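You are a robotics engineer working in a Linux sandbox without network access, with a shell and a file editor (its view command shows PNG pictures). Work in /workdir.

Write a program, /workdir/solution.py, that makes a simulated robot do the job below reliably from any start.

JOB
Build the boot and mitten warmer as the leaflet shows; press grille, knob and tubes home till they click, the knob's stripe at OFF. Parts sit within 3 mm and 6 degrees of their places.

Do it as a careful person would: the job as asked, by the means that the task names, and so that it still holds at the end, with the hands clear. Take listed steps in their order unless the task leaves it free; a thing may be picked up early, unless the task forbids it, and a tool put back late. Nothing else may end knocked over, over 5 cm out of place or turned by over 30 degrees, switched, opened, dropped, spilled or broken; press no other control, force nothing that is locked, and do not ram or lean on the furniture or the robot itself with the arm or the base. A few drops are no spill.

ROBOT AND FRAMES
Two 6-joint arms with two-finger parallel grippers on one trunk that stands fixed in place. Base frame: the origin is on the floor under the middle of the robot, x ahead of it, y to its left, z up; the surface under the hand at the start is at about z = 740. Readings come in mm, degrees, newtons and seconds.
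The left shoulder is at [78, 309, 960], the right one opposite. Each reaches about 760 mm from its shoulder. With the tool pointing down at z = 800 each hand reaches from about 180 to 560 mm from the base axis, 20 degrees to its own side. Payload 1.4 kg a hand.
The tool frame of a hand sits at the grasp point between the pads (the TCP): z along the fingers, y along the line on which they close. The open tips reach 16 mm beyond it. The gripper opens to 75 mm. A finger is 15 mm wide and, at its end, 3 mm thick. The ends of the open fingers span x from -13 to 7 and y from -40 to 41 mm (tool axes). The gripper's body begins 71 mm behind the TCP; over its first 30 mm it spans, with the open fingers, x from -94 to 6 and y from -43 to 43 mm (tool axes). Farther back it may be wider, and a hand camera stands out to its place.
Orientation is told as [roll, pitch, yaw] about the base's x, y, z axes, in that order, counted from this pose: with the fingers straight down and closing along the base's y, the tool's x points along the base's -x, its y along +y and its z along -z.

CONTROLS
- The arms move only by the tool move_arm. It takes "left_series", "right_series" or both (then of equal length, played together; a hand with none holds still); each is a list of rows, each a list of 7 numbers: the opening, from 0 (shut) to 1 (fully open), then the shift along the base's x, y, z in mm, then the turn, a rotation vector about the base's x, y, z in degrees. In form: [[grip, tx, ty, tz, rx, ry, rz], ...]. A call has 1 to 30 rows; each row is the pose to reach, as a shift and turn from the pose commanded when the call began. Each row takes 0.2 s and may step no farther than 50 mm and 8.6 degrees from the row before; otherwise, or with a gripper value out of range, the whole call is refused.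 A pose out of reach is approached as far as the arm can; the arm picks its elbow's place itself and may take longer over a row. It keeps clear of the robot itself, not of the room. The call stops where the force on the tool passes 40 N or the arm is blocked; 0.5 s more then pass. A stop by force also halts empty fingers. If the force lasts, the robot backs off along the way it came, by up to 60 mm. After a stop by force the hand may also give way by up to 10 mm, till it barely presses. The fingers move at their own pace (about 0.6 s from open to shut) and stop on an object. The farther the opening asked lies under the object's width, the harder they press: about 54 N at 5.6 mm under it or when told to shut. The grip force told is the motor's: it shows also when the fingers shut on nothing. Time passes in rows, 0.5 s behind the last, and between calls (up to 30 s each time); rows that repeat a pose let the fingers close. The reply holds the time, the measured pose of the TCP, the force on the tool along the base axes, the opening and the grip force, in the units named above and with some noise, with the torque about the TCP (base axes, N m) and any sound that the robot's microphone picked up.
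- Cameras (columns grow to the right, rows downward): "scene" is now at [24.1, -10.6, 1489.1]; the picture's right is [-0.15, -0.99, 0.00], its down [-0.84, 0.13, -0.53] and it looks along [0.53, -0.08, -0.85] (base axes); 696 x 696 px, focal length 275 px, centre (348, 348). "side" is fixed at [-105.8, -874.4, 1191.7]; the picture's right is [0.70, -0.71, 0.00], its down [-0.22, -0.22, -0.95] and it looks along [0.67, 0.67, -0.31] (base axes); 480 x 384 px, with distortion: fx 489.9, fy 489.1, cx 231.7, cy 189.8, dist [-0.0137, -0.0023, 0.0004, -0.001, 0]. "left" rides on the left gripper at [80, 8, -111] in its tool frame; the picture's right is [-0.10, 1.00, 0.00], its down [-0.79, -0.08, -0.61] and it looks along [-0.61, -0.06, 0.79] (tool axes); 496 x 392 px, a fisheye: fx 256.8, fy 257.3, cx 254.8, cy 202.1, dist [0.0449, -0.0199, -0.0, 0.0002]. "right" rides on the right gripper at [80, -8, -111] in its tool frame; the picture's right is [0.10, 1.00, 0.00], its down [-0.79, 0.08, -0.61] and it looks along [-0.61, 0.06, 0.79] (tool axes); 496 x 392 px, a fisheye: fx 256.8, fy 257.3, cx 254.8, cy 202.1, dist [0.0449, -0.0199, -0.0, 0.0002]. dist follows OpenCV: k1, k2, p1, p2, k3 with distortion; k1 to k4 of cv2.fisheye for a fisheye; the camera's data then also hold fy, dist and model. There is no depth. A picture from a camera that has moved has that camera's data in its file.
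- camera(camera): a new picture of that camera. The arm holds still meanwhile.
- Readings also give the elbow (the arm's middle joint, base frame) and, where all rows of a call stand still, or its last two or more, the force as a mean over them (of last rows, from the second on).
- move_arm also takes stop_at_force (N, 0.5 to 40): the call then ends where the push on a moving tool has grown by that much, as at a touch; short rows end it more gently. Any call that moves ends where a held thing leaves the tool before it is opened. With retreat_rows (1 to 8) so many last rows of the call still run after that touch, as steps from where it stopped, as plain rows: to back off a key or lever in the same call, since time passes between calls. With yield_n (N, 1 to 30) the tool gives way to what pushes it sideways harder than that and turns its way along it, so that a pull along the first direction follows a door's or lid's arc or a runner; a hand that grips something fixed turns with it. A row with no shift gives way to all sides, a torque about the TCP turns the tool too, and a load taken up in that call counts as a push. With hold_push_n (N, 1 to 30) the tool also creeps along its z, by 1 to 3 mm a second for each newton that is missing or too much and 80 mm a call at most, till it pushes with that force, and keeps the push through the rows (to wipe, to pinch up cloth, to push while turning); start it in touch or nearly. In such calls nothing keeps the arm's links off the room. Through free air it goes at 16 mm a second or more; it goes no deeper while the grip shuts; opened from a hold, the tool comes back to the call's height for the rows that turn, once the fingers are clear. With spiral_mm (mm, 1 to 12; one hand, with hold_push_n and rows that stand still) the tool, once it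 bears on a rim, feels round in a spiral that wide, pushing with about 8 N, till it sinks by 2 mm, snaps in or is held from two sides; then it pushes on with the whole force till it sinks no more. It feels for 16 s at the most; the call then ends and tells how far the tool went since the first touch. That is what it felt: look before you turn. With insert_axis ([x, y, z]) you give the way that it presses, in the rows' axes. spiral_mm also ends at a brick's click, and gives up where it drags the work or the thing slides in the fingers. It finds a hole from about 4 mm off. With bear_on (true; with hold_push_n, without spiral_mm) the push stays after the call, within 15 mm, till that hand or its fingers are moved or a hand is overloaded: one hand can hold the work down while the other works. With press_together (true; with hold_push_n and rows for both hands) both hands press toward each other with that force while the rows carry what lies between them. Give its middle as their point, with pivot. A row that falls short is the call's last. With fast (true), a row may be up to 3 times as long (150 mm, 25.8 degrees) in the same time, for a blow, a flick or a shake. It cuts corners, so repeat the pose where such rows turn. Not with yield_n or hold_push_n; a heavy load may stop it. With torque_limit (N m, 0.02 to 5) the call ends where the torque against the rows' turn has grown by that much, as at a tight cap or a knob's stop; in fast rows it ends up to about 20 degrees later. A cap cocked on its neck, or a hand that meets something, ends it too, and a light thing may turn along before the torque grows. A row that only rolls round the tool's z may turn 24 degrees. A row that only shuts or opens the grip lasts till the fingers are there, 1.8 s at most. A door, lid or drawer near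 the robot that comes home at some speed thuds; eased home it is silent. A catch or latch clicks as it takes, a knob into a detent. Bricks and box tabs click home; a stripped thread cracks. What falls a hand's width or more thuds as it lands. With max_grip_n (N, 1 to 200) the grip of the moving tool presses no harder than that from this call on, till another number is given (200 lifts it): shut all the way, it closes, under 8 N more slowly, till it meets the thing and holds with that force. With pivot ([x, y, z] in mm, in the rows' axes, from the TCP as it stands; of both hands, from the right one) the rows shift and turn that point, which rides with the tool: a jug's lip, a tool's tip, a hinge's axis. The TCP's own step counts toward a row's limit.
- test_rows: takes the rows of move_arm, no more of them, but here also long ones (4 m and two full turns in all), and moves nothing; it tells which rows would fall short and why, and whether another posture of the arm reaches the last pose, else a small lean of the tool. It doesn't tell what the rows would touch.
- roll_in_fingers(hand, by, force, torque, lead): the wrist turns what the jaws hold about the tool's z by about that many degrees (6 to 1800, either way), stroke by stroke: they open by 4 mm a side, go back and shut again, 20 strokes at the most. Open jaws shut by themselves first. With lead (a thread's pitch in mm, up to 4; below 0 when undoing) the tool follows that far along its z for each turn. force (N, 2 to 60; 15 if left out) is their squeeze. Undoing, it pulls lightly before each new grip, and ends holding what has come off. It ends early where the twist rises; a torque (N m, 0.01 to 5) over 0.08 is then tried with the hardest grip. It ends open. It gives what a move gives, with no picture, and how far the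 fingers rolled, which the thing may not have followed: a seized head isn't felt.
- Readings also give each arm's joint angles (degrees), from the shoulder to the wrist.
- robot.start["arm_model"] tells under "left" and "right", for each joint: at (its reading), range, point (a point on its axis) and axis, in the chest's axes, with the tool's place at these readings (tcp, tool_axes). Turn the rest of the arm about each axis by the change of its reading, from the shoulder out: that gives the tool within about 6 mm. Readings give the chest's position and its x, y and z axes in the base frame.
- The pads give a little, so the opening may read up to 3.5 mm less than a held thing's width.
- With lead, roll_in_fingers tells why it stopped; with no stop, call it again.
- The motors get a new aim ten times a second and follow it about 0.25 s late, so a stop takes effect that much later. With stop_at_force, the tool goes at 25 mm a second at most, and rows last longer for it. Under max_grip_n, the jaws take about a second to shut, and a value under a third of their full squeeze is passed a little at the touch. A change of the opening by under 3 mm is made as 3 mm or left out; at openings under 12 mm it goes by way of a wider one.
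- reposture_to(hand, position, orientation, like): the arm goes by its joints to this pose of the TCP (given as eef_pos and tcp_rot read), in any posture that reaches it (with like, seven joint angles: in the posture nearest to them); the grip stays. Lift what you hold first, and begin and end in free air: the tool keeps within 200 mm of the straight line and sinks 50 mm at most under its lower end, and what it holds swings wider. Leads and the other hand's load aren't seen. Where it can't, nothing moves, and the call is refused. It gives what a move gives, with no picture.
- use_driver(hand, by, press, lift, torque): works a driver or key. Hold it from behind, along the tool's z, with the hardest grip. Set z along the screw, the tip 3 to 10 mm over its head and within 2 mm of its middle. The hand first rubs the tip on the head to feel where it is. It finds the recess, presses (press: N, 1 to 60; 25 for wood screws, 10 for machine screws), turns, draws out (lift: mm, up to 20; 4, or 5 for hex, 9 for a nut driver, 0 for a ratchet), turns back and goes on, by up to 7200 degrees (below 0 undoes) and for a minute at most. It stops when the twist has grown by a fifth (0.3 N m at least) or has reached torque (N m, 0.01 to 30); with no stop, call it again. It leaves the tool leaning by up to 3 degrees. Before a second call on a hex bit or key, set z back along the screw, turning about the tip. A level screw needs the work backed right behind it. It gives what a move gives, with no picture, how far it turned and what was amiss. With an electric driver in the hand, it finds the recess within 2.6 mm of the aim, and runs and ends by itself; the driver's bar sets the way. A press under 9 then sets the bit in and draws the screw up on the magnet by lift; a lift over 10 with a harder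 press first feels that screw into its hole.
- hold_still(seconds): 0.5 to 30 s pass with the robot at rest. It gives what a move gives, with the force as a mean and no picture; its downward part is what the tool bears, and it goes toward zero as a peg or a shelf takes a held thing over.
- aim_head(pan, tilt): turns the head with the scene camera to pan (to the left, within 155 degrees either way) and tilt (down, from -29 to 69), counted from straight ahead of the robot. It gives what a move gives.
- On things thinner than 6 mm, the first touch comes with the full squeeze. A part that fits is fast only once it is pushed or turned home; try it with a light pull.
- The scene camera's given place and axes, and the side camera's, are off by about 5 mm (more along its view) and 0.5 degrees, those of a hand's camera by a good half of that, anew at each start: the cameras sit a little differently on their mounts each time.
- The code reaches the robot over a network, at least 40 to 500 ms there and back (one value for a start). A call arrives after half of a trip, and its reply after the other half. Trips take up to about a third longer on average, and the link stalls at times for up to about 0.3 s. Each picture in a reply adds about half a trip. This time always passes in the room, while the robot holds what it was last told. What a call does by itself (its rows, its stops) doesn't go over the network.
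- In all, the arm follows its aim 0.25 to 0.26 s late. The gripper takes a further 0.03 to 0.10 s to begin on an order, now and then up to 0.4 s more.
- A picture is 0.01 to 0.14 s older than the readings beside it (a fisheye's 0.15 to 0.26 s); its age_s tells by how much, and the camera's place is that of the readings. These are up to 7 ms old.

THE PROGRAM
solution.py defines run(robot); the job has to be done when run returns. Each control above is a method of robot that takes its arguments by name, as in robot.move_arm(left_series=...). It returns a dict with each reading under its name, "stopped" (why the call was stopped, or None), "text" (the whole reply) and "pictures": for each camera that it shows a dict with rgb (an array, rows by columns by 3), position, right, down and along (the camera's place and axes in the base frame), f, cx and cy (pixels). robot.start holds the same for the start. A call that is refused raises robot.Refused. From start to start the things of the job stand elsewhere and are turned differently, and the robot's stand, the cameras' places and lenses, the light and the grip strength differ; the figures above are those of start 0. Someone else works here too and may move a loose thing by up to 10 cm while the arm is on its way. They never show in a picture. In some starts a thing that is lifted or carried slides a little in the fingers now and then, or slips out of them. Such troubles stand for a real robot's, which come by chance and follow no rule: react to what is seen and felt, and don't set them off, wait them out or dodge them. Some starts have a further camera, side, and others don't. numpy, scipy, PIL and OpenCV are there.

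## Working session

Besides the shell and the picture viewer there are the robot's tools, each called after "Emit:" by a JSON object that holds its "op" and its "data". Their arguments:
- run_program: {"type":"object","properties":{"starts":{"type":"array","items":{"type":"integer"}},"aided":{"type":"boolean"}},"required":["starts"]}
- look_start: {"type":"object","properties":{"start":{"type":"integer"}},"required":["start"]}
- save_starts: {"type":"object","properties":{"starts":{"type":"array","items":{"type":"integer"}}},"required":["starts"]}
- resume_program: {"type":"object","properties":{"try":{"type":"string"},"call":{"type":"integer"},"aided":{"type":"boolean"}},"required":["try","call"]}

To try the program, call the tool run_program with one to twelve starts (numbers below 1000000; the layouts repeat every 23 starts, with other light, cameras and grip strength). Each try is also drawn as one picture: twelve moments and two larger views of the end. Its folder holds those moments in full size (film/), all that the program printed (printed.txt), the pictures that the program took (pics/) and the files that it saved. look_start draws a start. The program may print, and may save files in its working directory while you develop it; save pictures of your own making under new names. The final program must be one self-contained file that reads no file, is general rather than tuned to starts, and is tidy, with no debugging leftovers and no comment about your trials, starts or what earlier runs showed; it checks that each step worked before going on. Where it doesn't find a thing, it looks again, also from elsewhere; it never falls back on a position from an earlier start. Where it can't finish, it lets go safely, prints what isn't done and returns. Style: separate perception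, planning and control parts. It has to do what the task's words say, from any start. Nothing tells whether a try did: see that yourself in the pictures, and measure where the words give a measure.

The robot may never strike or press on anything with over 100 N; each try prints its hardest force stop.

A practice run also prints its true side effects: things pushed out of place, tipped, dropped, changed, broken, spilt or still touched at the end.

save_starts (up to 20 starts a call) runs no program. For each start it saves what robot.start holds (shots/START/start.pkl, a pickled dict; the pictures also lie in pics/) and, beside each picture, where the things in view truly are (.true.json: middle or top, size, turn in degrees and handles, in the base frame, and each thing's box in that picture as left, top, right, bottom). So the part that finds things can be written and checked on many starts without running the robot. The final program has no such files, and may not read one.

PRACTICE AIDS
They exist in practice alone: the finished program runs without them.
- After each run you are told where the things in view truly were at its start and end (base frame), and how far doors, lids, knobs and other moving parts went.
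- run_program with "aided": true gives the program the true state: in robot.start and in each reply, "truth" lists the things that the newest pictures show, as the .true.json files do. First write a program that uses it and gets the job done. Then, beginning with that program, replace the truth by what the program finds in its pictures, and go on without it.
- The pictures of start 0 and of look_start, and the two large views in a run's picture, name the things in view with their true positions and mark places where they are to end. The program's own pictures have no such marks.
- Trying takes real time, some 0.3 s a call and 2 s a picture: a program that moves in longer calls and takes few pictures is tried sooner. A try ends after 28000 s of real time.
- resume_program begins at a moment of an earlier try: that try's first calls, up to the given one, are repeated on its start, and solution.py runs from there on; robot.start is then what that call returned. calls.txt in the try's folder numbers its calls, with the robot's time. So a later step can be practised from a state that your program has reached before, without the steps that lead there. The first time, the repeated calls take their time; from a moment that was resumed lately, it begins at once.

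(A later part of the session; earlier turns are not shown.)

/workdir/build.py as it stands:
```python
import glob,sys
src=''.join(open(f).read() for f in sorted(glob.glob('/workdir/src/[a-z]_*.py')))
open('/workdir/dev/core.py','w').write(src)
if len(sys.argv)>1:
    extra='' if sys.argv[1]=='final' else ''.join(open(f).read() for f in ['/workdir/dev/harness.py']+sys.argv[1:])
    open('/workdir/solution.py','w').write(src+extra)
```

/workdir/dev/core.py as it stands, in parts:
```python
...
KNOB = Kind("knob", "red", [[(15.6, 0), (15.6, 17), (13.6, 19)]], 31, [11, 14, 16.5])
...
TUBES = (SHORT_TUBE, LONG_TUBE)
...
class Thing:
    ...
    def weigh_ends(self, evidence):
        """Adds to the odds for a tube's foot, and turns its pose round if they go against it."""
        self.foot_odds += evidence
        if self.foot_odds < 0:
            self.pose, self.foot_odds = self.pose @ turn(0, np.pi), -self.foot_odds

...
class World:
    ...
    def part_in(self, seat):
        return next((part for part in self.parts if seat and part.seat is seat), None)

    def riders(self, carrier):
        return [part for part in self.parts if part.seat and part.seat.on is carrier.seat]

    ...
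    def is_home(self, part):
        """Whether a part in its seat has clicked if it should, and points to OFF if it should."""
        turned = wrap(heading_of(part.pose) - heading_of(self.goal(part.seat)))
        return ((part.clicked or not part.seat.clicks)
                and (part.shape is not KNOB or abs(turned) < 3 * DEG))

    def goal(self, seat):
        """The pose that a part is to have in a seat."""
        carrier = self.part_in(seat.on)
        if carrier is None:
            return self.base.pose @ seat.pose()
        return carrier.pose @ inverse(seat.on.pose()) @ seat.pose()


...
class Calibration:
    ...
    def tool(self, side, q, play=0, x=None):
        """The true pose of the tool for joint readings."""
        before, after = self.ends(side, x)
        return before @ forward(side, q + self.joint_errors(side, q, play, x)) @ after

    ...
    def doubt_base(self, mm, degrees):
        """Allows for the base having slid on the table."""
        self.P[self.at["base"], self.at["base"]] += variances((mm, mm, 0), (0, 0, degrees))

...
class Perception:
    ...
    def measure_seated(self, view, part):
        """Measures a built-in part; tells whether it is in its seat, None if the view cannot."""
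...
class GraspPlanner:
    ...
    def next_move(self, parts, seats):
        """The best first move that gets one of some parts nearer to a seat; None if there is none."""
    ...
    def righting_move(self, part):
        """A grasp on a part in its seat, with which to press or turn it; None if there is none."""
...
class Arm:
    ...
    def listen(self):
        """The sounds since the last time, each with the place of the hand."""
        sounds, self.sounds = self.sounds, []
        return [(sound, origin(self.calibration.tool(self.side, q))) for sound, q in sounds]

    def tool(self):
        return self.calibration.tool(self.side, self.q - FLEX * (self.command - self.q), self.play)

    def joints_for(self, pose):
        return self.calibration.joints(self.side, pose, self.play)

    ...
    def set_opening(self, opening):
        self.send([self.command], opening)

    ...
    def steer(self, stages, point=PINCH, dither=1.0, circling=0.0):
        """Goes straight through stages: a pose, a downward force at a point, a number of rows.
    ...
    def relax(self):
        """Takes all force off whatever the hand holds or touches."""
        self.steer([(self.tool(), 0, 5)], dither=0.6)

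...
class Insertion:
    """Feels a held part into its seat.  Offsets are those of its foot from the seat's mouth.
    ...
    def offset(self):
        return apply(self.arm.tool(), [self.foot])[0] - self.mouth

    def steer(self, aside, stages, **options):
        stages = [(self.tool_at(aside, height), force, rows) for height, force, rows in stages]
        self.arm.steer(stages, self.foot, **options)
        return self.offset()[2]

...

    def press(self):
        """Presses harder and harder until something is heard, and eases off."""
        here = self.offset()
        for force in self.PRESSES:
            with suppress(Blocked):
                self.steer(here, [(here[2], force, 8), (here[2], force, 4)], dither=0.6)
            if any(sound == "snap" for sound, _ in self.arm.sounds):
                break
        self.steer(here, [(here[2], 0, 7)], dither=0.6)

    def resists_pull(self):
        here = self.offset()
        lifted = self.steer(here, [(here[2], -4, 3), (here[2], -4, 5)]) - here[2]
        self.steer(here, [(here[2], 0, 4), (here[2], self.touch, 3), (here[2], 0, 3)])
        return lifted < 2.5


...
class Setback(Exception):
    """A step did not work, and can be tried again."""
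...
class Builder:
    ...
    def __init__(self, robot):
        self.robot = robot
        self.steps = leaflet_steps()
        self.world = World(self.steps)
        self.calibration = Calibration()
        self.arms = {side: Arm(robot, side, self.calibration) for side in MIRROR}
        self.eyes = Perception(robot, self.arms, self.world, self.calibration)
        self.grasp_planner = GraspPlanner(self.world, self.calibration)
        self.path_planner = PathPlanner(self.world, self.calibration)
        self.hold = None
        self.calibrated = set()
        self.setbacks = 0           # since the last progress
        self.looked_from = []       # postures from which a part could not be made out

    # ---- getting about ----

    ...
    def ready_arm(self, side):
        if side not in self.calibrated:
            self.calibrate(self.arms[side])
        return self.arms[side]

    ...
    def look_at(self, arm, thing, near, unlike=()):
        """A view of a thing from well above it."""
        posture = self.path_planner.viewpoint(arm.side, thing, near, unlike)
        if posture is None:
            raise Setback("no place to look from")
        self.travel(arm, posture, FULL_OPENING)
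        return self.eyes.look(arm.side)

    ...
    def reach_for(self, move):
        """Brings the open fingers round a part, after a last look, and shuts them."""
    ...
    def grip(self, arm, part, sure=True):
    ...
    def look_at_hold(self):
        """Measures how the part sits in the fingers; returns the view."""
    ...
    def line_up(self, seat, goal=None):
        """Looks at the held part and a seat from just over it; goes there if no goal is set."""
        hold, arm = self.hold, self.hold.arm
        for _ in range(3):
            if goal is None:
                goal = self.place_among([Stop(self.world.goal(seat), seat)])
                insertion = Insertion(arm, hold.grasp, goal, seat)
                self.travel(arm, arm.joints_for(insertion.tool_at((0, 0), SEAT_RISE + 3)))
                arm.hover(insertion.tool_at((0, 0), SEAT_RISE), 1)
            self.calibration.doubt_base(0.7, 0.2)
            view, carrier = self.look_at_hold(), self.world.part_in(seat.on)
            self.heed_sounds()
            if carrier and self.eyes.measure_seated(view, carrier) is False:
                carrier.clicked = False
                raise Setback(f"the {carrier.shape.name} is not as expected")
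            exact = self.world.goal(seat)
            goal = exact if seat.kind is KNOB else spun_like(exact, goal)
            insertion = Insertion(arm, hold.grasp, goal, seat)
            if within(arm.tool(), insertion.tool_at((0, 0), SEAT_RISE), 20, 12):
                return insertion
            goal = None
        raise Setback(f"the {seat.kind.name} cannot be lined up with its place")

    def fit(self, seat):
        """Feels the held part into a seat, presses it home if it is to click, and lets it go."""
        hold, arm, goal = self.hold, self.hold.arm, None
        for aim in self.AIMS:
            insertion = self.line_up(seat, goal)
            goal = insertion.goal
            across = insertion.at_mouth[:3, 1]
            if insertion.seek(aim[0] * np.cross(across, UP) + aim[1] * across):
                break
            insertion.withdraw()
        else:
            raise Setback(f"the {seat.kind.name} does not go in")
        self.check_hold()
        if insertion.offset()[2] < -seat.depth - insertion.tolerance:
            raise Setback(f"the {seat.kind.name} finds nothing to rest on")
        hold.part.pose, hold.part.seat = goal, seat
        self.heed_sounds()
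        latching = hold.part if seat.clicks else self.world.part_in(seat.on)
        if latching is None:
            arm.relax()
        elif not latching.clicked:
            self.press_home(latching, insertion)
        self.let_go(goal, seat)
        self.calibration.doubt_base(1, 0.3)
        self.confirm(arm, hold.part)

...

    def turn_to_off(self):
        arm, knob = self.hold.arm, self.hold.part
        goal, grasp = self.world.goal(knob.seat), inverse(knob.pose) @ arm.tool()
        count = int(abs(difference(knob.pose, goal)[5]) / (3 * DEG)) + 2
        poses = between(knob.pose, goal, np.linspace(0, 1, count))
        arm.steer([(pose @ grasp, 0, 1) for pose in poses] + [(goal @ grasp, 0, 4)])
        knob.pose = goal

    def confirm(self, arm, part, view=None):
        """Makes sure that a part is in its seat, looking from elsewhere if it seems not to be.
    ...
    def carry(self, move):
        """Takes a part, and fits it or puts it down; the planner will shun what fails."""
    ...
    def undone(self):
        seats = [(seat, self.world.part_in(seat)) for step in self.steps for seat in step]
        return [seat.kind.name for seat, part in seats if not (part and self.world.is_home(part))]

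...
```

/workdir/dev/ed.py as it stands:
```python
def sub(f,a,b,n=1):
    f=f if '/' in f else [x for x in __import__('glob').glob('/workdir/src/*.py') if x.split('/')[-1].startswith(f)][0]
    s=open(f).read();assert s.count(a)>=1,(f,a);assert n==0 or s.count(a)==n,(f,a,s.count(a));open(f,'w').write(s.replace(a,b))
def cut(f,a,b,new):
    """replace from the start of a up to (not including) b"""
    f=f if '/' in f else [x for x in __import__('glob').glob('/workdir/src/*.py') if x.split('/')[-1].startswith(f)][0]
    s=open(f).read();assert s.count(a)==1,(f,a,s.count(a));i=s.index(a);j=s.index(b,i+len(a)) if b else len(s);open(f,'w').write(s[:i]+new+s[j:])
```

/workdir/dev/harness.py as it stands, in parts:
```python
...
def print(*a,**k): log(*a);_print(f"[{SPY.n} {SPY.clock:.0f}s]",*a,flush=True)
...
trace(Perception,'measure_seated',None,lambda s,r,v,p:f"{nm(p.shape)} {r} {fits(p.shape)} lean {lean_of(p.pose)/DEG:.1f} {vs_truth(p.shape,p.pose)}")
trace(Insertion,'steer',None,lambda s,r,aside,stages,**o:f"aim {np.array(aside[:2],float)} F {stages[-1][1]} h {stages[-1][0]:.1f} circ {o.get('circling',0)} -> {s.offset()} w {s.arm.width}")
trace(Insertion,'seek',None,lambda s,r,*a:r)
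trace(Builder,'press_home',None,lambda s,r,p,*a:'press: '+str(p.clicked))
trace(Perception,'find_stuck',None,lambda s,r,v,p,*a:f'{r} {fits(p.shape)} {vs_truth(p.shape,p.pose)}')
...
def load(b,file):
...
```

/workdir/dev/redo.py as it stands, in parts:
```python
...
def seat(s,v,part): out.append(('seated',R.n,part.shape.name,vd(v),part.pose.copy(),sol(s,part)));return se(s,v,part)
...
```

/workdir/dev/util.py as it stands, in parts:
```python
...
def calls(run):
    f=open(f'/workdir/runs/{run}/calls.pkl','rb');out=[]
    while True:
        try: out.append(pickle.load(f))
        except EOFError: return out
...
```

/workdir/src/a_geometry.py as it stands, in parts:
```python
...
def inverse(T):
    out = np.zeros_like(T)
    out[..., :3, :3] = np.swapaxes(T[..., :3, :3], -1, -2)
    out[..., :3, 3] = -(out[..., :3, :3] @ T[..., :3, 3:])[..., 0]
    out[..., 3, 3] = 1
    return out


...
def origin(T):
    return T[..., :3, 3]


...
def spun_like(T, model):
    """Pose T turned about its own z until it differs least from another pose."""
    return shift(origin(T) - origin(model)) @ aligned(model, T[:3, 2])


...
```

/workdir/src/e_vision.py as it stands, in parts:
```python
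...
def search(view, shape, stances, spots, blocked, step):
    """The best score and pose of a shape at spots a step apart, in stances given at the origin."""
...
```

```bash
cd /workdir/dev; cat > /tmp/e2.py <<'EOF'
from ed import *
sub('h','[(here[2], force, 8), (here[2], force, 4)]','[(here[2], force, 7), (here[2], force, 2)]')
sub('h','"""Presses harder and harder until something is heard, and eases off."""','"""Presses harder and harder until the part snaps in, and eases off."""')
sub('i','''        self.looked_from = []       # postures from which a part could not be made out
''','''        self.looked_from = []       # postures from which a part could not be made out
        self.suspects = []          # parts of which one has been heard to unlatch
''')
sub('i','''            view, carrier = self.look_at_hold(), self.world.part_in(seat.on)
            self.heed_sounds()
            if carrier and self.eyes.measure_seated(view, carrier) is False:
                carrier.clicked = False
                raise Setback(f"the {carrier.shape.name} is not as expected")
''','''            view, carrier = self.look_at_hold(), self.world.part_in(seat.on)
            if carrier and self.eyes.measure_seated(view, carrier) is False:
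                carrier.clicked = False
            self.check_latches()
''')
cut('i','''        hold.part.pose, hold.part.seat = goal, seat
        self.heed_sounds()''','    def turn_to_off','''        self.check_latches()
        hold.part.pose, hold.part.seat = goal, seat
        if seat.clicks:
            self.press_home(insertion)
        elif not seat.on:
            arm.relax()
        self.let_go(goal, seat)
        self.calibration.doubt_base(1, 0.3)
        self.confirm(arm, hold.part)

    def heed_sounds(self):
        """Puts each snap and pop down to the latching part nearest to the hand; tells of any."""
        sounds = [sound for arm in self.arms.values() for sound in arm.listen()]
        for sound, place in sounds:
            parts = sorted((part for part in self.world.parts if part.seat and part.seat.clicks),
                           key=lambda part: np.linalg.norm((origin(part.pose) - place)[:2]))
            self.suspects = parts[1:] if sound == "pop" else []
            if parts:
                parts[0].clicked = sound == "snap"
        return bool(sounds)

    def check_latches(self):
        self.heed_sounds()
        for part in self.world.parts:
            if part.seat and part.seat.clicks and not part.clicked:
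                raise Setback(f"the {part.shape.name} has come loose")

    def press_home(self, insertion):
        """Presses the held part until it clicks, letting it right itself between presses.

        One that stays silent may have been home already; then another is the loose one.
        """
        arm, part, silent = self.hold.arm, self.hold.part, True
        for attempt in range(3):
            if attempt:
                arm.relax()
                arm.set_opening(arm.width + 7)
                self.hold, part.held = None, False
                self.grip(arm, part)
                insertion = Insertion(arm, inverse(part.pose) @ arm.tool(), part.pose, part.seat)
            insertion.press()
            silent &= not self.heed_sounds()
            if part.clicked or silent and attempt:
                break
        if silent and insertion.resists_pull() and not self.heed_sounds():
            part.clicked = True
            if self.suspects:
                self.suspects.pop(0).clicked = False

    def set_aside(self, part):
        """Takes a part out of its seat and puts it on the table."""
        move = self.grasp_planner.next_move([part], [])
        if move is None:
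            raise Setback(f"the {part.shape.name} cannot be taken out")
        self.carry(move)

    def put_right(self, part):
        """Takes a new hold on a part that is in its seat but not home, to turn and press it.

        A tube that does not click even so may be upside down, and is taken out again.
        """
        for rider in self.world.riders(part):
            self.set_aside(rider)
        move = self.grasp_planner.righting_move(part)
        if move is None:
            raise Setback(f"the {part.shape.name} cannot be reached")
        arm = self.ready_arm(move.side)
        self.confirm(arm, part, self.look_at(arm, part, arm.joints_for(move.start @ move.grasp)))
        if self.world.is_home(part):
            return
        self.grasp_planner.failures.append(move.start @ move.grasp)
        self.reach_for(move)
        part.pose = spun_like(self.world.goal(part.seat), part.pose)
        if part.shape is KNOB:
            self.turn_to_off()
        if not part.clicked:
            insertion = Insertion(arm, self.hold.grasp, part.pose, part.seat)
            insertion.steer((0, 0), [(insertion.offset()[2], 2, 6)])
            self.press_home(insertion)
        self.let_go(part.pose, part.seat)
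        self.calibration.doubt_base(1, 0.3)
        self.confirm(arm, part)
        if part.shape in TUBES and not part.clicked and part.foot_odds < PROVEN:
            self.set_aside(part)
            part.weigh_ends(-part.foot_odds - 3)
        if not (part.seat and self.world.is_home(part)):
            raise Setback(f"the {part.shape.name} does not go home")

''')
sub('i',' and part.foot_odds < PROVEN:',':')
sub('/workdir/dev/harness.py',"lambda s,r,p,*a:'press: '+str(p.clicked))","lambda s,r,*a:'press: '+str(s.hold.part.clicked))")
EOF
PYTHONPATH=. python /tmp/e2.py; cat > k3.py <<'EOF'
RESUME='/workdir/runs/024_start62/state370.pkl'
STOP_AFTER=lambda b:not b.undone()
_seek=Insertion.seek
INJECT=[1,2]
def shove(s):
    h=s.offset()
    for d in (6,9,12):
        s.steer(h+[d,0,0],[(h[2],0,3),(h[2],0,3)])
        if s.arm.sounds: break
    s.steer(h,[(h[2],0,3),(h[2],0,3)])
def seek(s,aside):
    r=_seek(s,aside)
    if r and INJECT:
        k=INJECT.pop(0);shove(s)
        if k==2: LATE[:]=s.arm.sounds;s.arm.sounds=[]
    return r
LATE=[]
Insertion.seek=seek
_lg=Builder.let_go
def let_go(s,*a):
    arm=s.hold.arm;_lg(s,*a);arm.sounds+=LATE;LATE.clear()
Builder.let_go=let_go
EOF
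cd ..; python build.py dev/k3.py
```

```text
(no output)
```

Emit:
{"op": "resume_program", "data": {"try": "024_start62", "call": 370, "aided": true}}

```text
start 62: the program ran to its end; ended at 946 s after 64 calls; force stops 0; side effects: none; picture: runs/026_start62/film.png
truly, at the start (base frame, mm): blower base middle [565.0, -71.0, 773.0], turned 1.0 degrees; fan impeller middle [377.0, 75.0, 753.0], turned 103.0 degrees; charcoal cartridge middle [366.0, -75.0, 760.0], turned -96.0 degrees; charcoal cartridge middle [358.0, -352.0, 760.0], turned 130.0 degrees; boot nozzle middle [435.0, -432.0, 774.0], turned -151.0 degrees; mitten nozzle middle [569.0, -188.0, 779.0], turned -61.0 degrees; mitten nozzle middle [501.0, -212.0, 779.0], turned 30.0 degrees; boot nozzle middle [430.0, -257.0, 774.0], turned -119.0 degrees; long air tube middle [771.0, 236.0, 756.0], turned -58.0 degrees; short air tube middle [548.0, 219.0, 763.0], turned 147.0 degrees; short air tube middle [698.0, 57.0, 756.0], turned 147.0 degrees; long air tube middle [544.0, 269.0, 762.0], turned -104.0 degrees; fan grille middle [443.0, 365.0, 750.0], turned 98.0 degrees; timer knob middle [721.0, -369.0, 749.0], turned 64.0 degrees; nozzle rack middle [550.0, -370.0, 749.0], turned -90.0 degrees; tube board middle [630.0, 254.0, 753.0], turned -111.0 degrees
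truly, at the end (base frame, mm): blower base middle [565.0, -71.0, 773.0], turned 1.0 degrees; charcoal cartridge middle [601.0, -104.0, 795.0], turned -118.0 degrees; charcoal cartridge middle [545.0, -105.0, 795.0], turned 3.0 degrees; boot nozzle middle [675.0, -31.0, 928.0], turned -120.0 degrees; mitten nozzle middle [601.0, -32.0, 886.0], turned -136.0 degrees; mitten nozzle middle [527.0, -33.0, 886.0], turned -44.0 degrees; boot nozzle middle [454.0, -34.0, 927.0], turned -51.0 degrees; long air tube middle [675.0, -31.0, 844.0], turned 55.0 degrees; short air tube middle [527.0, -33.0, 820.0], turned 91.0 degrees; short air tube middle [601.0, -32.0, 820.0], turned 14.0 degrees; long air tube middle [453.0, -34.0, 843.0], turned -15.0 degrees; fan grille middle [470.0, -106.0, 799.0], turned 24.0 degrees; timer knob middle [670.0, -103.0, 805.0], turned 0.0 degrees
[387 850s] Setback: the long tube has come loose.
[434 946s] UNDONE [] real 187s cpu 3s pics 14
```

```bash
cd /workdir; cut -c1-170 runs/026_start62/log.txt | grep -v "measure:\|look:"
```

```text
[370   811] supply ======== boot nozzle (real 0s, 0 pics)
[370   811]  next_move: boot nozzle right cost 3.8 sure True from [ 434. -436.  774.] lean 55 roll -0 to (111.0, 38.0) lean 55 hold -0 open 57 
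[370   811]  route: right 118 min gap 13 
[372   817]  next_move: boot nozzle right cost 3.8 sure True from [ 434. -435.  775.] lean 55 roll 0 to (111.0, 38.0) lean 55 hold -0 open 57 
[377   830]  grip: width 44.5 at [-0.7  0.   8.1] ax -55.1 -0.0 
[379   832]  measure_held: sup 0.86 vis 0.61 moved 0.9mm 0.7d at [-1.5 -0.3  8.2] ax -55.8 0.3 ERR [ 3.  -1.6  1. ] tilt est 1 true 0 
[379   832]  fit 
[379   832]   route: right 110 min gap 15 
[382   838]   measure_held: sup 0.86 vis 0.61 moved 0.9mm 0.5d at [-1.4 -0.   8.6] ax -54.6 -0.2 ERR [ 1.1 -0.7 -0.7] tilt est 1 true 0 
[382   838]   measure_seated: long tube True sup 0.94 vis 0.72 moved 1.7mm 0.2d lean 0.2 ERR [ 1.1 -1.6 -0.6] tilt est 0 true 0 
[384   843]   steer: aim [0. 0.] F 0.0 h -4.5 circ 0 -> [ 0.2  1.3 -3.2] w 44.5 
[385   846]   steer: aim [0.2 1.3] F 0.0 h -12.5 circ 0 -> [  0.4   2.8 -11.9] w 44.5 
[385   846]   seek: True 
[386   848]   TEXT move_arm None pop
[386   848]   steer: aim [6.4 2.8] F 0 h -11.9 circ 0 -> [  6.5   3.4 -13.3] w 44.5 
[387   850]   steer: aim [0.4 2.8] F 0 h -11.9 circ 0 -> [  0.9   1.9 -16.4] w 44.5 
[387   850] Setback: the long tube has come loose.
[387   850] clear_hands 
[389   851]  measure_held: sup 0.84 vis 0.61 moved 1.0mm 0.2d at [-1.4 -0.1  8.7] ax -55.0 -0.2 ERR [ 1.1 -0.3 -0.8] tilt est 0 true 1 
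[389   851]  put_down 
[389   851]   route: right 109 min gap 12 
[391   856]   measure_held: sup 0.92 vis 0.62 moved 0.9mm 0.5d at [-1.3 -0.2  8.6] ax -55.6 0.1 ERR [ 0.8 -0.7 -0.7] tilt est 0 true 0 
[396   865]   let_go:  
[396   865] put_right 
[396   865]  righting_move: long tube right cost 12.4 sure True from [673. -33. 842.] lean 54 roll 0 to (111.0, 38.0) lean 54 hold 58 open 44 
[396   865]  route: right 106 min gap 13 
[398   871]  measure_seated: long tube True sup 0.85 vis 0.72 moved 1.1mm 0.3d lean 0.3 ERR [ 0.5  0.3 -0.5] tilt est 0 true 0 
[401   879]  measure_seated: long tube True sup 0.75 vis 0.40 moved 1.2mm 0.9d lean 0.9 ERR [ 1.4 -0.1 -1. ] tilt est 1 true 0 
[405   887]  grip: width 30.8 at [45.7 -0.  41.4] ax -53.9 -0.0 
[406   889]  steer: aim [0. 0.] F 2 h -18.2 circ 0 -> [  0.6  -1.6 -19. ] w 30.8 
[407   892]  TEXT move_arm stopped in row 9 (right hand): the arm was blocked; the commanded pose is now the measured one snap
[409   895]  steer: aim [ 0.6 -1.6] F 0 h -19.0 circ 0 -> [  4.6  -0.6 -19.4] w 30.8 
[409   895]  press_home: press: True 
[411   898]  let_go:  
[412   898]  measure_seated: long tube True sup 0.90 vis 0.40 moved 1.0mm 0.2d lean 0.2 ERR [ 0.3 -1.  -0.8] tilt est 0 true 0 
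[412   898] supply ======== boot nozzle (real 118s, 9 pics)
[412   898]  next_move: boot nozzle right cost 6.3 sure True from [360.  81. 774.] lean 57 roll 0 to (111.0, 38.0) lean 58 hold -0 open 57 
[412   898]  route: right 112 min gap 17 
[414   903]  next_move: boot nozzle right cost 6.3 sure True from [358.  80. 774.] lean 57 roll 0 to (111.0, 38.0) lean 58 hold -0 open 57 
[419   916]  grip: width 43.7 at [0.2 0.  8. ] ax -57.7 0.0 
[421   918]  measure_held: sup 0.84 vis 0.63 moved 1.4mm 0.3d at [-0.6 -0.   9.1] ax -58.1 -0.0 ERR [ 0.6 -1.5  0.4] tilt est 1 true 1 
[421   918]  fit 
[421   918]   route: right 116 min gap 16 
[424   924]   measure_held: sup 0.85 vis 0.62 moved 1.5mm 0.4d at [-0.7  0.   9.2] ax -58.1 -0.0 ERR [ 1.3  0.8 -1.4] tilt est 1 true 0 
[424   924]   measure_seated: long tube True sup 0.85 vis 0.56 moved 0.9mm 0.5d lean 0.5 ERR [-0.  -0.8 -1. ] tilt est 0 true 0 
[426   930]   steer: aim [0. 0.] F 0.0 h -4.5 circ 0 -> [-0.3  0.5 -3.5] w 43.7 
[427   933]   steer: aim [-0.3  0.5] F 0.0 h -12.5 circ 0 -> [  0.4   1.  -12.1] w 43.7 
[427   933]   seek: True 
[428   935]   TEXT move_arm None pop
[428   935]   steer: aim [6.4 1. ] F 0 h -12.1 circ 0 -> [ 5.7  2.7 -9.7] w 43.7 
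[429   936]   steer: aim [0.4 1. ] F 0 h -12.1 circ 0 -> [ -0.6   1.1 -16.3] w 43.7 
[431   939]   let_go:  
[432   939]   measure_seated: boot nozzle True sup 0.81 vis 0.75 moved 0.7mm 0.1d lean 0.5 ERR [-0.4 -1.4 -1.2] tilt est 0 true 0 
[432   939] clear_hands 
[433   941] route: right 104 min gap 22 
[434   946] UNDONE [] real 187s cpu 3s pics 14
```

```bash
cd /workdir; echo "RESUME='/workdir/runs/026_start62/state432.pkl'" > dev/k4.py; python build.py dev/k4.py
```

```text
(no output)
```

Emit:
{"op": "resume_program", "data": {"try": "026_start62", "call": 432, "aided": true}}

```text
start 62: the program ran to its end; ended at 1055 s after 55 calls; force stops 0; side effects: none; picture: runs/027_start62/film.png
truly, at the start (base frame, mm): blower base middle [565.0, -71.0, 773.0], turned 1.0 degrees; fan impeller middle [377.0, 75.0, 753.0], turned 103.0 degrees; charcoal cartridge middle [366.0, -75.0, 760.0], turned -96.0 degrees; charcoal cartridge middle [358.0, -352.0, 760.0], turned 130.0 degrees; boot nozzle middle [435.0, -432.0, 774.0], turned -151.0 degrees; mitten nozzle middle [569.0, -188.0, 779.0], turned -61.0 degrees; mitten nozzle middle [501.0, -212.0, 779.0], turned 30.0 degrees; boot nozzle middle [430.0, -257.0, 774.0], turned -119.0 degrees; long air tube middle [771.0, 236.0, 756.0], turned -58.0 degrees; short air tube middle [548.0, 219.0, 763.0], turned 147.0 degrees; short air tube middle [698.0, 57.0, 756.0], turned 147.0 degrees; long air tube middle [544.0, 269.0, 762.0], turned -104.0 degrees; fan grille middle [443.0, 365.0, 750.0], turned 98.0 degrees; timer knob middle [721.0, -369.0, 749.0], turned 64.0 degrees; nozzle rack middle [550.0, -370.0, 749.0], turned -90.0 degrees; tube board middle [630.0, 254.0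, 753.0], turned -111.0 degrees
truly, at the end (base frame, mm): blower base middle [565.0, -71.0, 773.0], turned 1.0 degrees; charcoal cartridge middle [601.0, -104.0, 795.0], turned -118.0 degrees; charcoal cartridge middle [545.0, -105.0, 795.0], turned 3.0 degrees; boot nozzle middle [675.0, -31.0, 927.0], turned -147.0 degrees; mitten nozzle middle [601.0, -32.0, 886.0], turned -136.0 degrees; mitten nozzle middle [527.0, -33.0, 886.0], turned -44.0 degrees; boot nozzle middle [454.0, -34.0, 927.0], turned -51.0 degrees; long air tube middle [675.0, -31.0, 843.0], turned 54.0 degrees; short air tube middle [527.0, -33.0, 820.0], turned 91.0 degrees; short air tube middle [601.0, -32.0, 820.0], turned 14.0 degrees; long air tube middle [453.0, -34.0, 843.0], turned -14.0 degrees; fan grille middle [470.0, -106.0, 799.0], turned 24.0 degrees; timer knob middle [670.0, -103.0, 805.0], turned 0.0 degrees
[487 1055s] UNDONE [] real 155s cpu 4s pics 13
```

```bash
cd /workdir; cut -c1-170 runs/027_start62/log.txt | grep -v "measure:\|look:" | head -60
```

```text
[432   940] put_right 
[432   940]  next_move: boot nozzle right cost 3.0 sure True from [674. -35. 927.] lean 55 roll 0 to [360.  80. 774.] lean 55 hold -0 open 57 
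[435   947]  measure_seated: boot nozzle True sup 0.79 vis 0.75 moved 1.2mm 0.5d lean 0.5 ERR [-0.4 -1.4  0.8] tilt est 0 true 0 
[437   952]  grip: width 44.1 at [ 0.8 -0.   8.1] ax -55.1 0.0 
[439   954]  measure_held: sup 0.88 vis 0.63 moved 1.8mm 0.4d at [ 0.5 -0.2  9.8] ax -55.4 0.2 ERR [ 0.9  0.  -0.6] tilt est 0 true 0 
[439   954]  put_down 
[441   959]   measure_held: sup 0.91 vis 0.63 moved 1.2mm 0.1d at [ 1.1 -0.2  9.3] ax -55.2 0.1 ERR [-0.9 -1.3 -1.1] tilt est 0 true 0 
[446   968]   let_go:  
[446   968]  righting_move: long tube right cost 8.4 sure True from [674. -34. 842.] lean 54 roll 0 to (111.0, 38.0) lean 54 hold 58 open 44 
[446   968]  route: right 149 min gap 13 
[449   977]  measure_seated: long tube True sup 0.85 vis 0.71 moved 0.8mm 0.1d lean 0.1 ERR [-0.1  0.6 -0.3] tilt est 0 true 0 
[452   984]  measure_seated: long tube True sup 0.88 vis 0.40 moved 1.4mm 0.2d lean 0.2 ERR [ 0.5 -0.6 -1.8] tilt est 0 true 0 
[454   989]  grip: width 30.8 at [46.5  0.  41.8] ax -54.0 0.0 
[455   991]  steer: aim [0. 0.] F 2 h -20.7 circ 0 -> [  0.2  -0.2 -20.9] w 30.8 
[456   994]  TEXT move_arm stopped in row 9 (right hand): the arm was blocked; the commanded pose is now the measured one pop
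[458   998]  TEXT move_arm stopped in row 11 (right hand): the arm was blocked; the commanded pose is now the measured one snap
[460  1001]  steer: aim [ 0.2 -0.2] F 0 h -20.9 circ 0 -> [  1.3   0.5 -20.7] w 30.8 
[460  1001]  press_home: press: True 
[462  1004]  let_go:  
[463  1004]  measure_seated: long tube True sup 0.70 vis 0.39 moved 1.2mm 0.3d lean 0.3 ERR [-0.1 -1.  -1.2] tilt est 0 true 0 
[463  1004] supply ======== boot nozzle (real 91s, 6 pics)
[463  1004]  next_move: boot nozzle right cost 4.9 sure True from [360.  81. 774.] lean 57 roll 0 to (111.0, 38.0) lean 58 hold 6 open 57 
[463  1004]  route: right 101 min gap 16 
[465  1009]  next_move: boot nozzle right cost 4.9 sure True from [360.  80. 775.] lean 57 roll 0 to (111.0, 38.0) lean 58 hold 6 open 57 
[471  1023]  grip: width 43.7 at [ 4.5 -0.  10.4] ax -57.4 -0.0 
[473  1024]  measure_held: sup 0.78 vis 0.65 moved 2.0mm 1.0d at [ 3.1  0.  11.7] ax -56.4 -0.2 ERR [ 1.  -1.3 -0.3] tilt est 1 true 1 
[473  1024]  fit 
[473  1024]   route: right 107 min gap 15 
[476  1032]   measure_held: sup 0.69 vis 0.66 moved 0.4mm 0.1d at [ 4.2 -0.2 10.5] ax -57.5 -0.1 ERR [-0.8  0.1 -1.1] tilt est 1 true 2 
[476  1032]   measure_seated: long tube True sup 0.83 vis 0.33 moved 0.7mm 0.5d lean 0.5 ERR [-0.4 -0.1 -0.5] tilt est 0 true 0 
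[478  1037]   steer: aim [0. 0.] F 0.0 h -4.5 circ 0 -> [-0.  -1.1 -4.9] w 43.7 
[479  1040]   steer: aim [-0.  -1.1] F 0.0 h -12.5 circ 0 -> [  0.3  -1.  -11.8] w 43.7 
[479  1040]   seek: True 
[481  1042]   let_go:  
[482  1042]   measure_seated: boot nozzle True sup 0.82 vis 0.73 moved 1.1mm 0.3d lean 0.5 ERR [-1.1 -0.3  0.3] tilt est 0 true 0 
[482  1042] inspect 
[484  1046]  measure_seated: impeller None sup 0.00 vis 0.00 moved 0.0mm 0.0d lean 0.0  
[484  1046]  measure_seated: grille True sup 1.00 vis 0.93 moved 0.6mm 0.3d lean 0.0 ERR [ 0.6 -0.7  0.5] tilt est 0 true 0 
[484  1046]  measure_seated: knob None sup 0.00 vis 0.00 moved 0.0mm 0.0d lean 0.0 ERR [ 0.6 -0.2  0.5] tilt est 0 true 0 yaw err -0.2 
[486  1050]  measure_seated: knob True sup 0.96 vis 1.00 moved 0.9mm 0.1d lean 0.0 ERR [ 0.6 -0.2  0.5] tilt est 0 true 0 yaw err -0.7 
[486  1050]  measure_seated: cartridge True sup 1.00 vis 0.41 moved 1.0mm 0.1d lean 0.0 ERR [ 0.6 -0.4  0. ] tilt est 0 true 0 
[486  1050]  measure_seated: cartridge True sup 1.00 vis 0.42 moved 0.9mm 0.1d lean 0.0 ERR [ 0.6 -0.3  0. ] tilt est 0 true 0 
[486  1050]  measure_seated: short tube True sup 0.80 vis 0.36 moved 1.4mm 0.9d lean 0.9 ERR [-0.1 -2.  -0.4] tilt est 1 true 0 
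[486  1050]  measure_seated: short tube True sup 0.84 vis 0.47 moved 1.5mm 1.0d lean 1.0 ERR [-0.2 -1.7 -0.5] tilt est 1 true 0 
[486  1050]  measure_seated: mitten nozzle True sup 0.95 vis 0.58 moved 0.7mm 0.3d lean 0.1 ERR [ 0.2 -0.4  1. ] tilt est 0 true 0 
[486  1050]  measure_seated: mitten nozzle True sup 0.93 vis 0.34 moved 0.4mm 0.1d lean 0.3 ERR [ 0.2 -0.9  1. ] tilt est 0 true 0 
[486  1050]  measure_seated: long tube True sup 0.99 vis 0.57 moved 0.1mm 0.1d lean 0.1 ERR [ 0.4 -1.  -0.5] tilt est 0 true 0 
[486  1050]  measure_seated: long tube True sup 0.96 vis 0.57 moved 0.3mm 0.0d lean 0.0 ERR [ 0.6 -0.2 -0.5] tilt est 0 true 0 
[486  1050]  measure_seated: boot nozzle True sup 0.80 vis 0.58 moved 0.5mm 0.1d lean 0.2 ERR [-0.3 -1.3  0.3] tilt est 0 true 0 
[486  1050]  measure_seated: boot nozzle None sup 0.92 vis 0.17 moved 0.4mm 0.0d lean 0.5 ERR [-1.1 -0.3  0.3] tilt est 0 true 0 
[486  1050] clear_hands 
[487  1055] UNDONE [] real 155s cpu 4s pics 13
```

```bash
cd /workdir/dev; cat > pr.py <<'EOF'
from util import *
def allc(run):
    f=open(f'/workdir/runs/{run}/calls.pkl','rb');C=[]
    try:
        while 1: C.append(pickle.load(f))
    except EOFError: pass
    return C
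if __name__=='__main__':
  import re
  R=[]
  for d in sorted(sum((glob.glob(f'/workdir/runs/{p}*') for p in sys.argv[1:]),[])):
    run=d.split('/')[-1];C=allc(run);prev=None
    for i,c in enumerate(C):
        if not isinstance(c[2],dict) or 'right_eef_pos' not in c[2]: continue
        if c[0]=='move_arm':
            s='right' if 'right_series' in c[1] else 'left';S=np.array(c[1][s+'_series']);r=c[2]
            moved=np.linalg.norm(np.array(r[s+'_eef_pos'])-prev[s+'_eef_pos'])
            if S[-1,0]==0 and S[-1,3]<-25 and moved<20:
                m=re.search(r'row (\d+)',r['stopped'] or '')
                k=int(m[1]) if m else 0
                R.append((np.linalg.norm(S[-1,1:4]),run,i,len(S),k,np.linalg.norm(S[:,1:4],axis=1).round(),np.linalg.norm(S[-1,4:]).round(),r.get('heard'),round(r['clock']-prev['clock'],1)))
        prev=c[2]
  for x in sorted(R,key=lambda x:x[0]): print(f"{x[0]:.0f}",*x[1:5],'rot',x[6],x[7],x[8], x[5][-6:] if x[4] else '')
EOF
python pr.py 019 020 024 025 026 027; python -c "
from pr import *
print(allc('027_start62')[456-432][2]['text'][-300:])"
```

```text
26 024_start62 292 11 0 rot 3.0 None 2.9 
26 019_start4 166 9 0 rot 1.0 None 2.6 
26 024_start62 182 11 0 rot 1.0 None 2.9 
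27 024_start55 167 11 0 rot 1.0 None 3.1 
27 024_start55 195 12 0 rot 1.0 None 3.2 
27 020_start1 160 11 0 rot 3.0 None 3.2 
27 020_start1 200 11 0 rot 4.0 None 3.1 
27 024_start55 283 10 0 rot 1.0 None 3.0 
27 019_start4 165 11 0 rot 3.0 None 3.1 
27 024_start58 206 9 0 rot 1.0 None 2.5 
27 020_start1 316 15 0 rot 2.0 None 4.0 
27 024_start55 124 11 0 rot 4.0 None 3.1 
28 024_start58 163 9 0 rot 1.0 None 2.5 
28 024_start62 431 6 0 rot 4.0 None 1.8 
28 019_start13 202 11 0 rot 4.0 None 3.0 
28 019_start4 317 13 0 rot 2.0 None 3.5 
28 019_start4 158 11 0 rot 3.0 None 3.0 
28 019_start4 358 11 0 rot 4.0 pop 3.1 
28 024_start62 230 10 0 rot 1.0 None 2.7 
28 024_start44 199 11 0 rot 4.0 None 2.9 
29 024_start55 281 11 0 rot 4.0 None 3.0 
29 024_start55 194 11 0 rot 4.0 None 3.1 
29 024_start58 82 11 0 rot 3.0 None 2.9 
30 024_start58 317 15 0 rot 2.0 None 3.7 
30 024_start62 181 11 0 rot 4.0 None 2.9 
31 024_start62 345 10 0 rot 2.0 None 2.7 
31 024_start55 309 11 0 rot 2.0 None 3.2 
32 024_start62 99 11 0 rot 4.0 None 2.8 
33 024_start55 166 11 0 rot 4.0 None 3.2 
33 024_start62 227 11 0 rot 4.0 None 2.9 
35 020_start16 99 12 12 rot 6.0 None 3.2 [32. 33. 36. 34. 35. 35.]
35 020_start1 312 11 0 rot 5.0 None 3.2 
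36 020_start1 305 11 0 rot 5.0 None 3.1 
36 019_start4 315 11 0 rot 5.0 None 3.1 
39 024_start62 343 11 0 rot 5.0 None 2.9 
41 024_start58 316 11 0 rot 5.0 None 2.9 
48 024_start55 305 11 0 rot 6.0 None 3.1 
51 020_start1 82 12 0 rot 8.0 snap 3.4 
51 019_start13 80 12 0 rot 8.0 snap 3.2 
53 024_start44 48 12 0 rot 8.0 snap 3.1 
56 020_start1 51 12 0 rot 10.0 snap 3.3 
60 019_start4 80 12 0 rot 8.0 snap 3.3 
66 019_start13 48 12 0 rot 11.0 snap 3.3 
68 024_start44 80 12 0 rot 12.0 snap 3.1 
71 024_start55 85 12 0 rot 12.0 snap 3.3 
84 019_start13 317 12 0 rot 14.0 snap 3.3 
89 019_start4 208 12 0 rot 18.0 snap 3.3 
89 024_start58 52 12 0 rot 13.0 snap 3.2 
90 024_start44 161 12 0 rot 15.0 snap 3.1 
92 024_start55 51 12 0 rot 14.0 snap 3.3 
94 019_start4 278 12 0 rot 20.0 snap 3.3 
94 019_start13 163 12 0 rot 18.0 snap 3.3 
96 019_start13 271 12 0 rot 16.0 snap 3.2 
99 024_start44 272 12 0 rot 19.0 snap 3.1 
100 020_start1 162 12 0 rot 19.0 snap 3.3 
100 020_start1 285 12 0 rot 21.0 snap 3.4 
102 019_start4 49 12 0 rot 16.0 snap 3.3 
104 024_start58 278 12 0 rot 18.0 snap 3.1 
106 024_start44 364 12 0 rot 19.0 None 3.1 
107 020_start1 202 12 0 rot 22.0 snap 3.4 
107 020_start16 98 12 0 rot 17.0 None 3.0 
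107 024_start62 62 12 0 rot 17.0 snap 3.0 
108 024_start44 311 12 0 rot 21.0 snap 3.1 
108 024_start62 296 12 0 rot 20.0 snap 3.1 
111 024_start58 84 12 0 rot 19.0 snap 3.1 
111 019_start4 167 12 0 rot 19.0 snap 3.3 
112 024_start44 201 12 0 rot 21.0 snap 3.0 
114 020_start16 61 12 0 rot 19.0 snap 3.1 
117 024_start44 370 12 0 rot 21.0 None 3.1 
117 019_start13 369 12 0 rot 21.0 snap 3.2 
120 019_start13 204 12 12 rot 22.0 snap 3.8 [106. 119. 121. 120. 120. 120.]
126 024_start55 196 12 12 rot 24.0 snap 3.8 [112. 124. 128. 125. 127. 126.]
128 024_start62 183 12 12 rot 22.0 snap 3.6 [114. 126. 130. 127. 128. 128.]
131 024_start55 284 12 12 rot 23.0 snap 3.7 [117. 129. 133. 130. 132. 131.]
132 024_start55 168 12 12 rot 23.0 snap 3.7 [118. 131. 134. 132. 133. 132.]
136 024_start58 207 12 12 rot 23.0 snap 3.6 [121. 134. 138. 135. 137. 136.]
141 024_start58 164 12 12 rot 24.0 snap 3.6 [125. 139. 143. 139. 141. 141.]
149 019_start4 373 12 12 rot 25.0 snap 3.8 [133. 147. 151. 148. 150. 149.]
153 024_start62 231 12 12 rot 26.0 snap 3.6 [136. 151. 155. 152. 153. 153.]
156 019_start4 318 12 12 rot 27.0 snap 3.7 [139. 154. 157. 155. 156. 156.]
158 024_start62 101 12 12 rot 26.0 snap 3.6 [141. 156. 159. 157. 158. 158.]
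158 020_start1 317 12 12 rot 29.0 snap 3.8 [140. 158. 159. 158. 159. 158.]
168 020_start16 105 12 12 rot 37.0 None 3.5 [150. 166. 170. 167. 168. 168.]
180 024_start62 346 12 12 rot 31.0 snap 3.6 [161. 179. 182. 179. 181. 180.]
187 024_start58 318 12 12 rot 32.0 snap 3.6 [167. 185. 189. 186. 187. 187.]
207 027_start62 24 9 9 rot 35.0 pop 3.0 [121. 153. 178. 208. 206. 207.]
207 026_start62 37 9 9 rot 35.0 snap 2.9 [121. 153. 178. 208. 206. 207.]
214 024_start55 310 12 11 rot 34.0 snap 3.0 [191. 212. 216. 213. 215. 214.]
215 020_start16 107 12 10 rot 48.0 None 2.6 [193. 213. 216. 214. 215. 215.]
219 024_start62 432 12 11 rot 35.0 snap 2.9 [195. 216. 221. 217. 219. 219.]
223 025_start62 29 12 12 rot 38.0 None 3.6 [199. 221. 224. 221. 223. 223.]
228 025_start62 21 12 12 rot 38.0 None 3.5 [204. 226. 230. 227. 229. 228.]
293 027_start62 26 11 11 rot 51.0 snap 2.7 [175. 219. 255. 294. 292. 293.]
295 025_start62 31 12 10 rot 53.0 None 2.6 [265. 293. 297. 294. 295. 295.]
297 025_start62 23 12 10 rot 53.0 None 2.6 [267. 296. 299. 296. 298. 297.]
llow a turn about the tool's z of: [110.0, -120.0]
chest position: [0.1, -0.1, 959.9]
chest axes: [[1.0, 0.0, 0.0], [0.0, 1.0, 0.0], [0.0, 0.0, 1.0]]
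head pan, tilt: [-2.4, 51.7]
heard: pop
stops so far: 6
stopped in row 9 (right hand): the arm was blocked; the commanded pose is now the measured one
```

```bash
cd /workdir/dev; cat > /tmp/e3.py <<'EOF'
from ed import *
cut('h','    def press(self):','    def resists_pull','''    def press(self):
        """Presses and eases off, and again harder if the part has not snapped in."""
        here = self.offset()
        for force in self.PRESSES:
            try:
                self.steer(here, [(here[2], force, 7), (here[2], force, 3), (here[2], 0, 8)], dither=0.6)
            except Blocked:
                self.steer(here, [(here[2], 0, 5)], dither=0.6)
            if self.arm.sounds and self.arm.sounds[-1][0] == "snap":
                break

''')
sub('/workdir/dev/harness.py','''f"aim {np.array(aside[:2],float)} F {stages[-1][1]} h''','''f"aim {np.array(aside[:2],float)} F {max(x[1] for x in stages):.1f} h''')
EOF
PYTHONPATH=. python /tmp/e3.py; cd ..; python build.py dev/full.py
```

```text
(no output)
```

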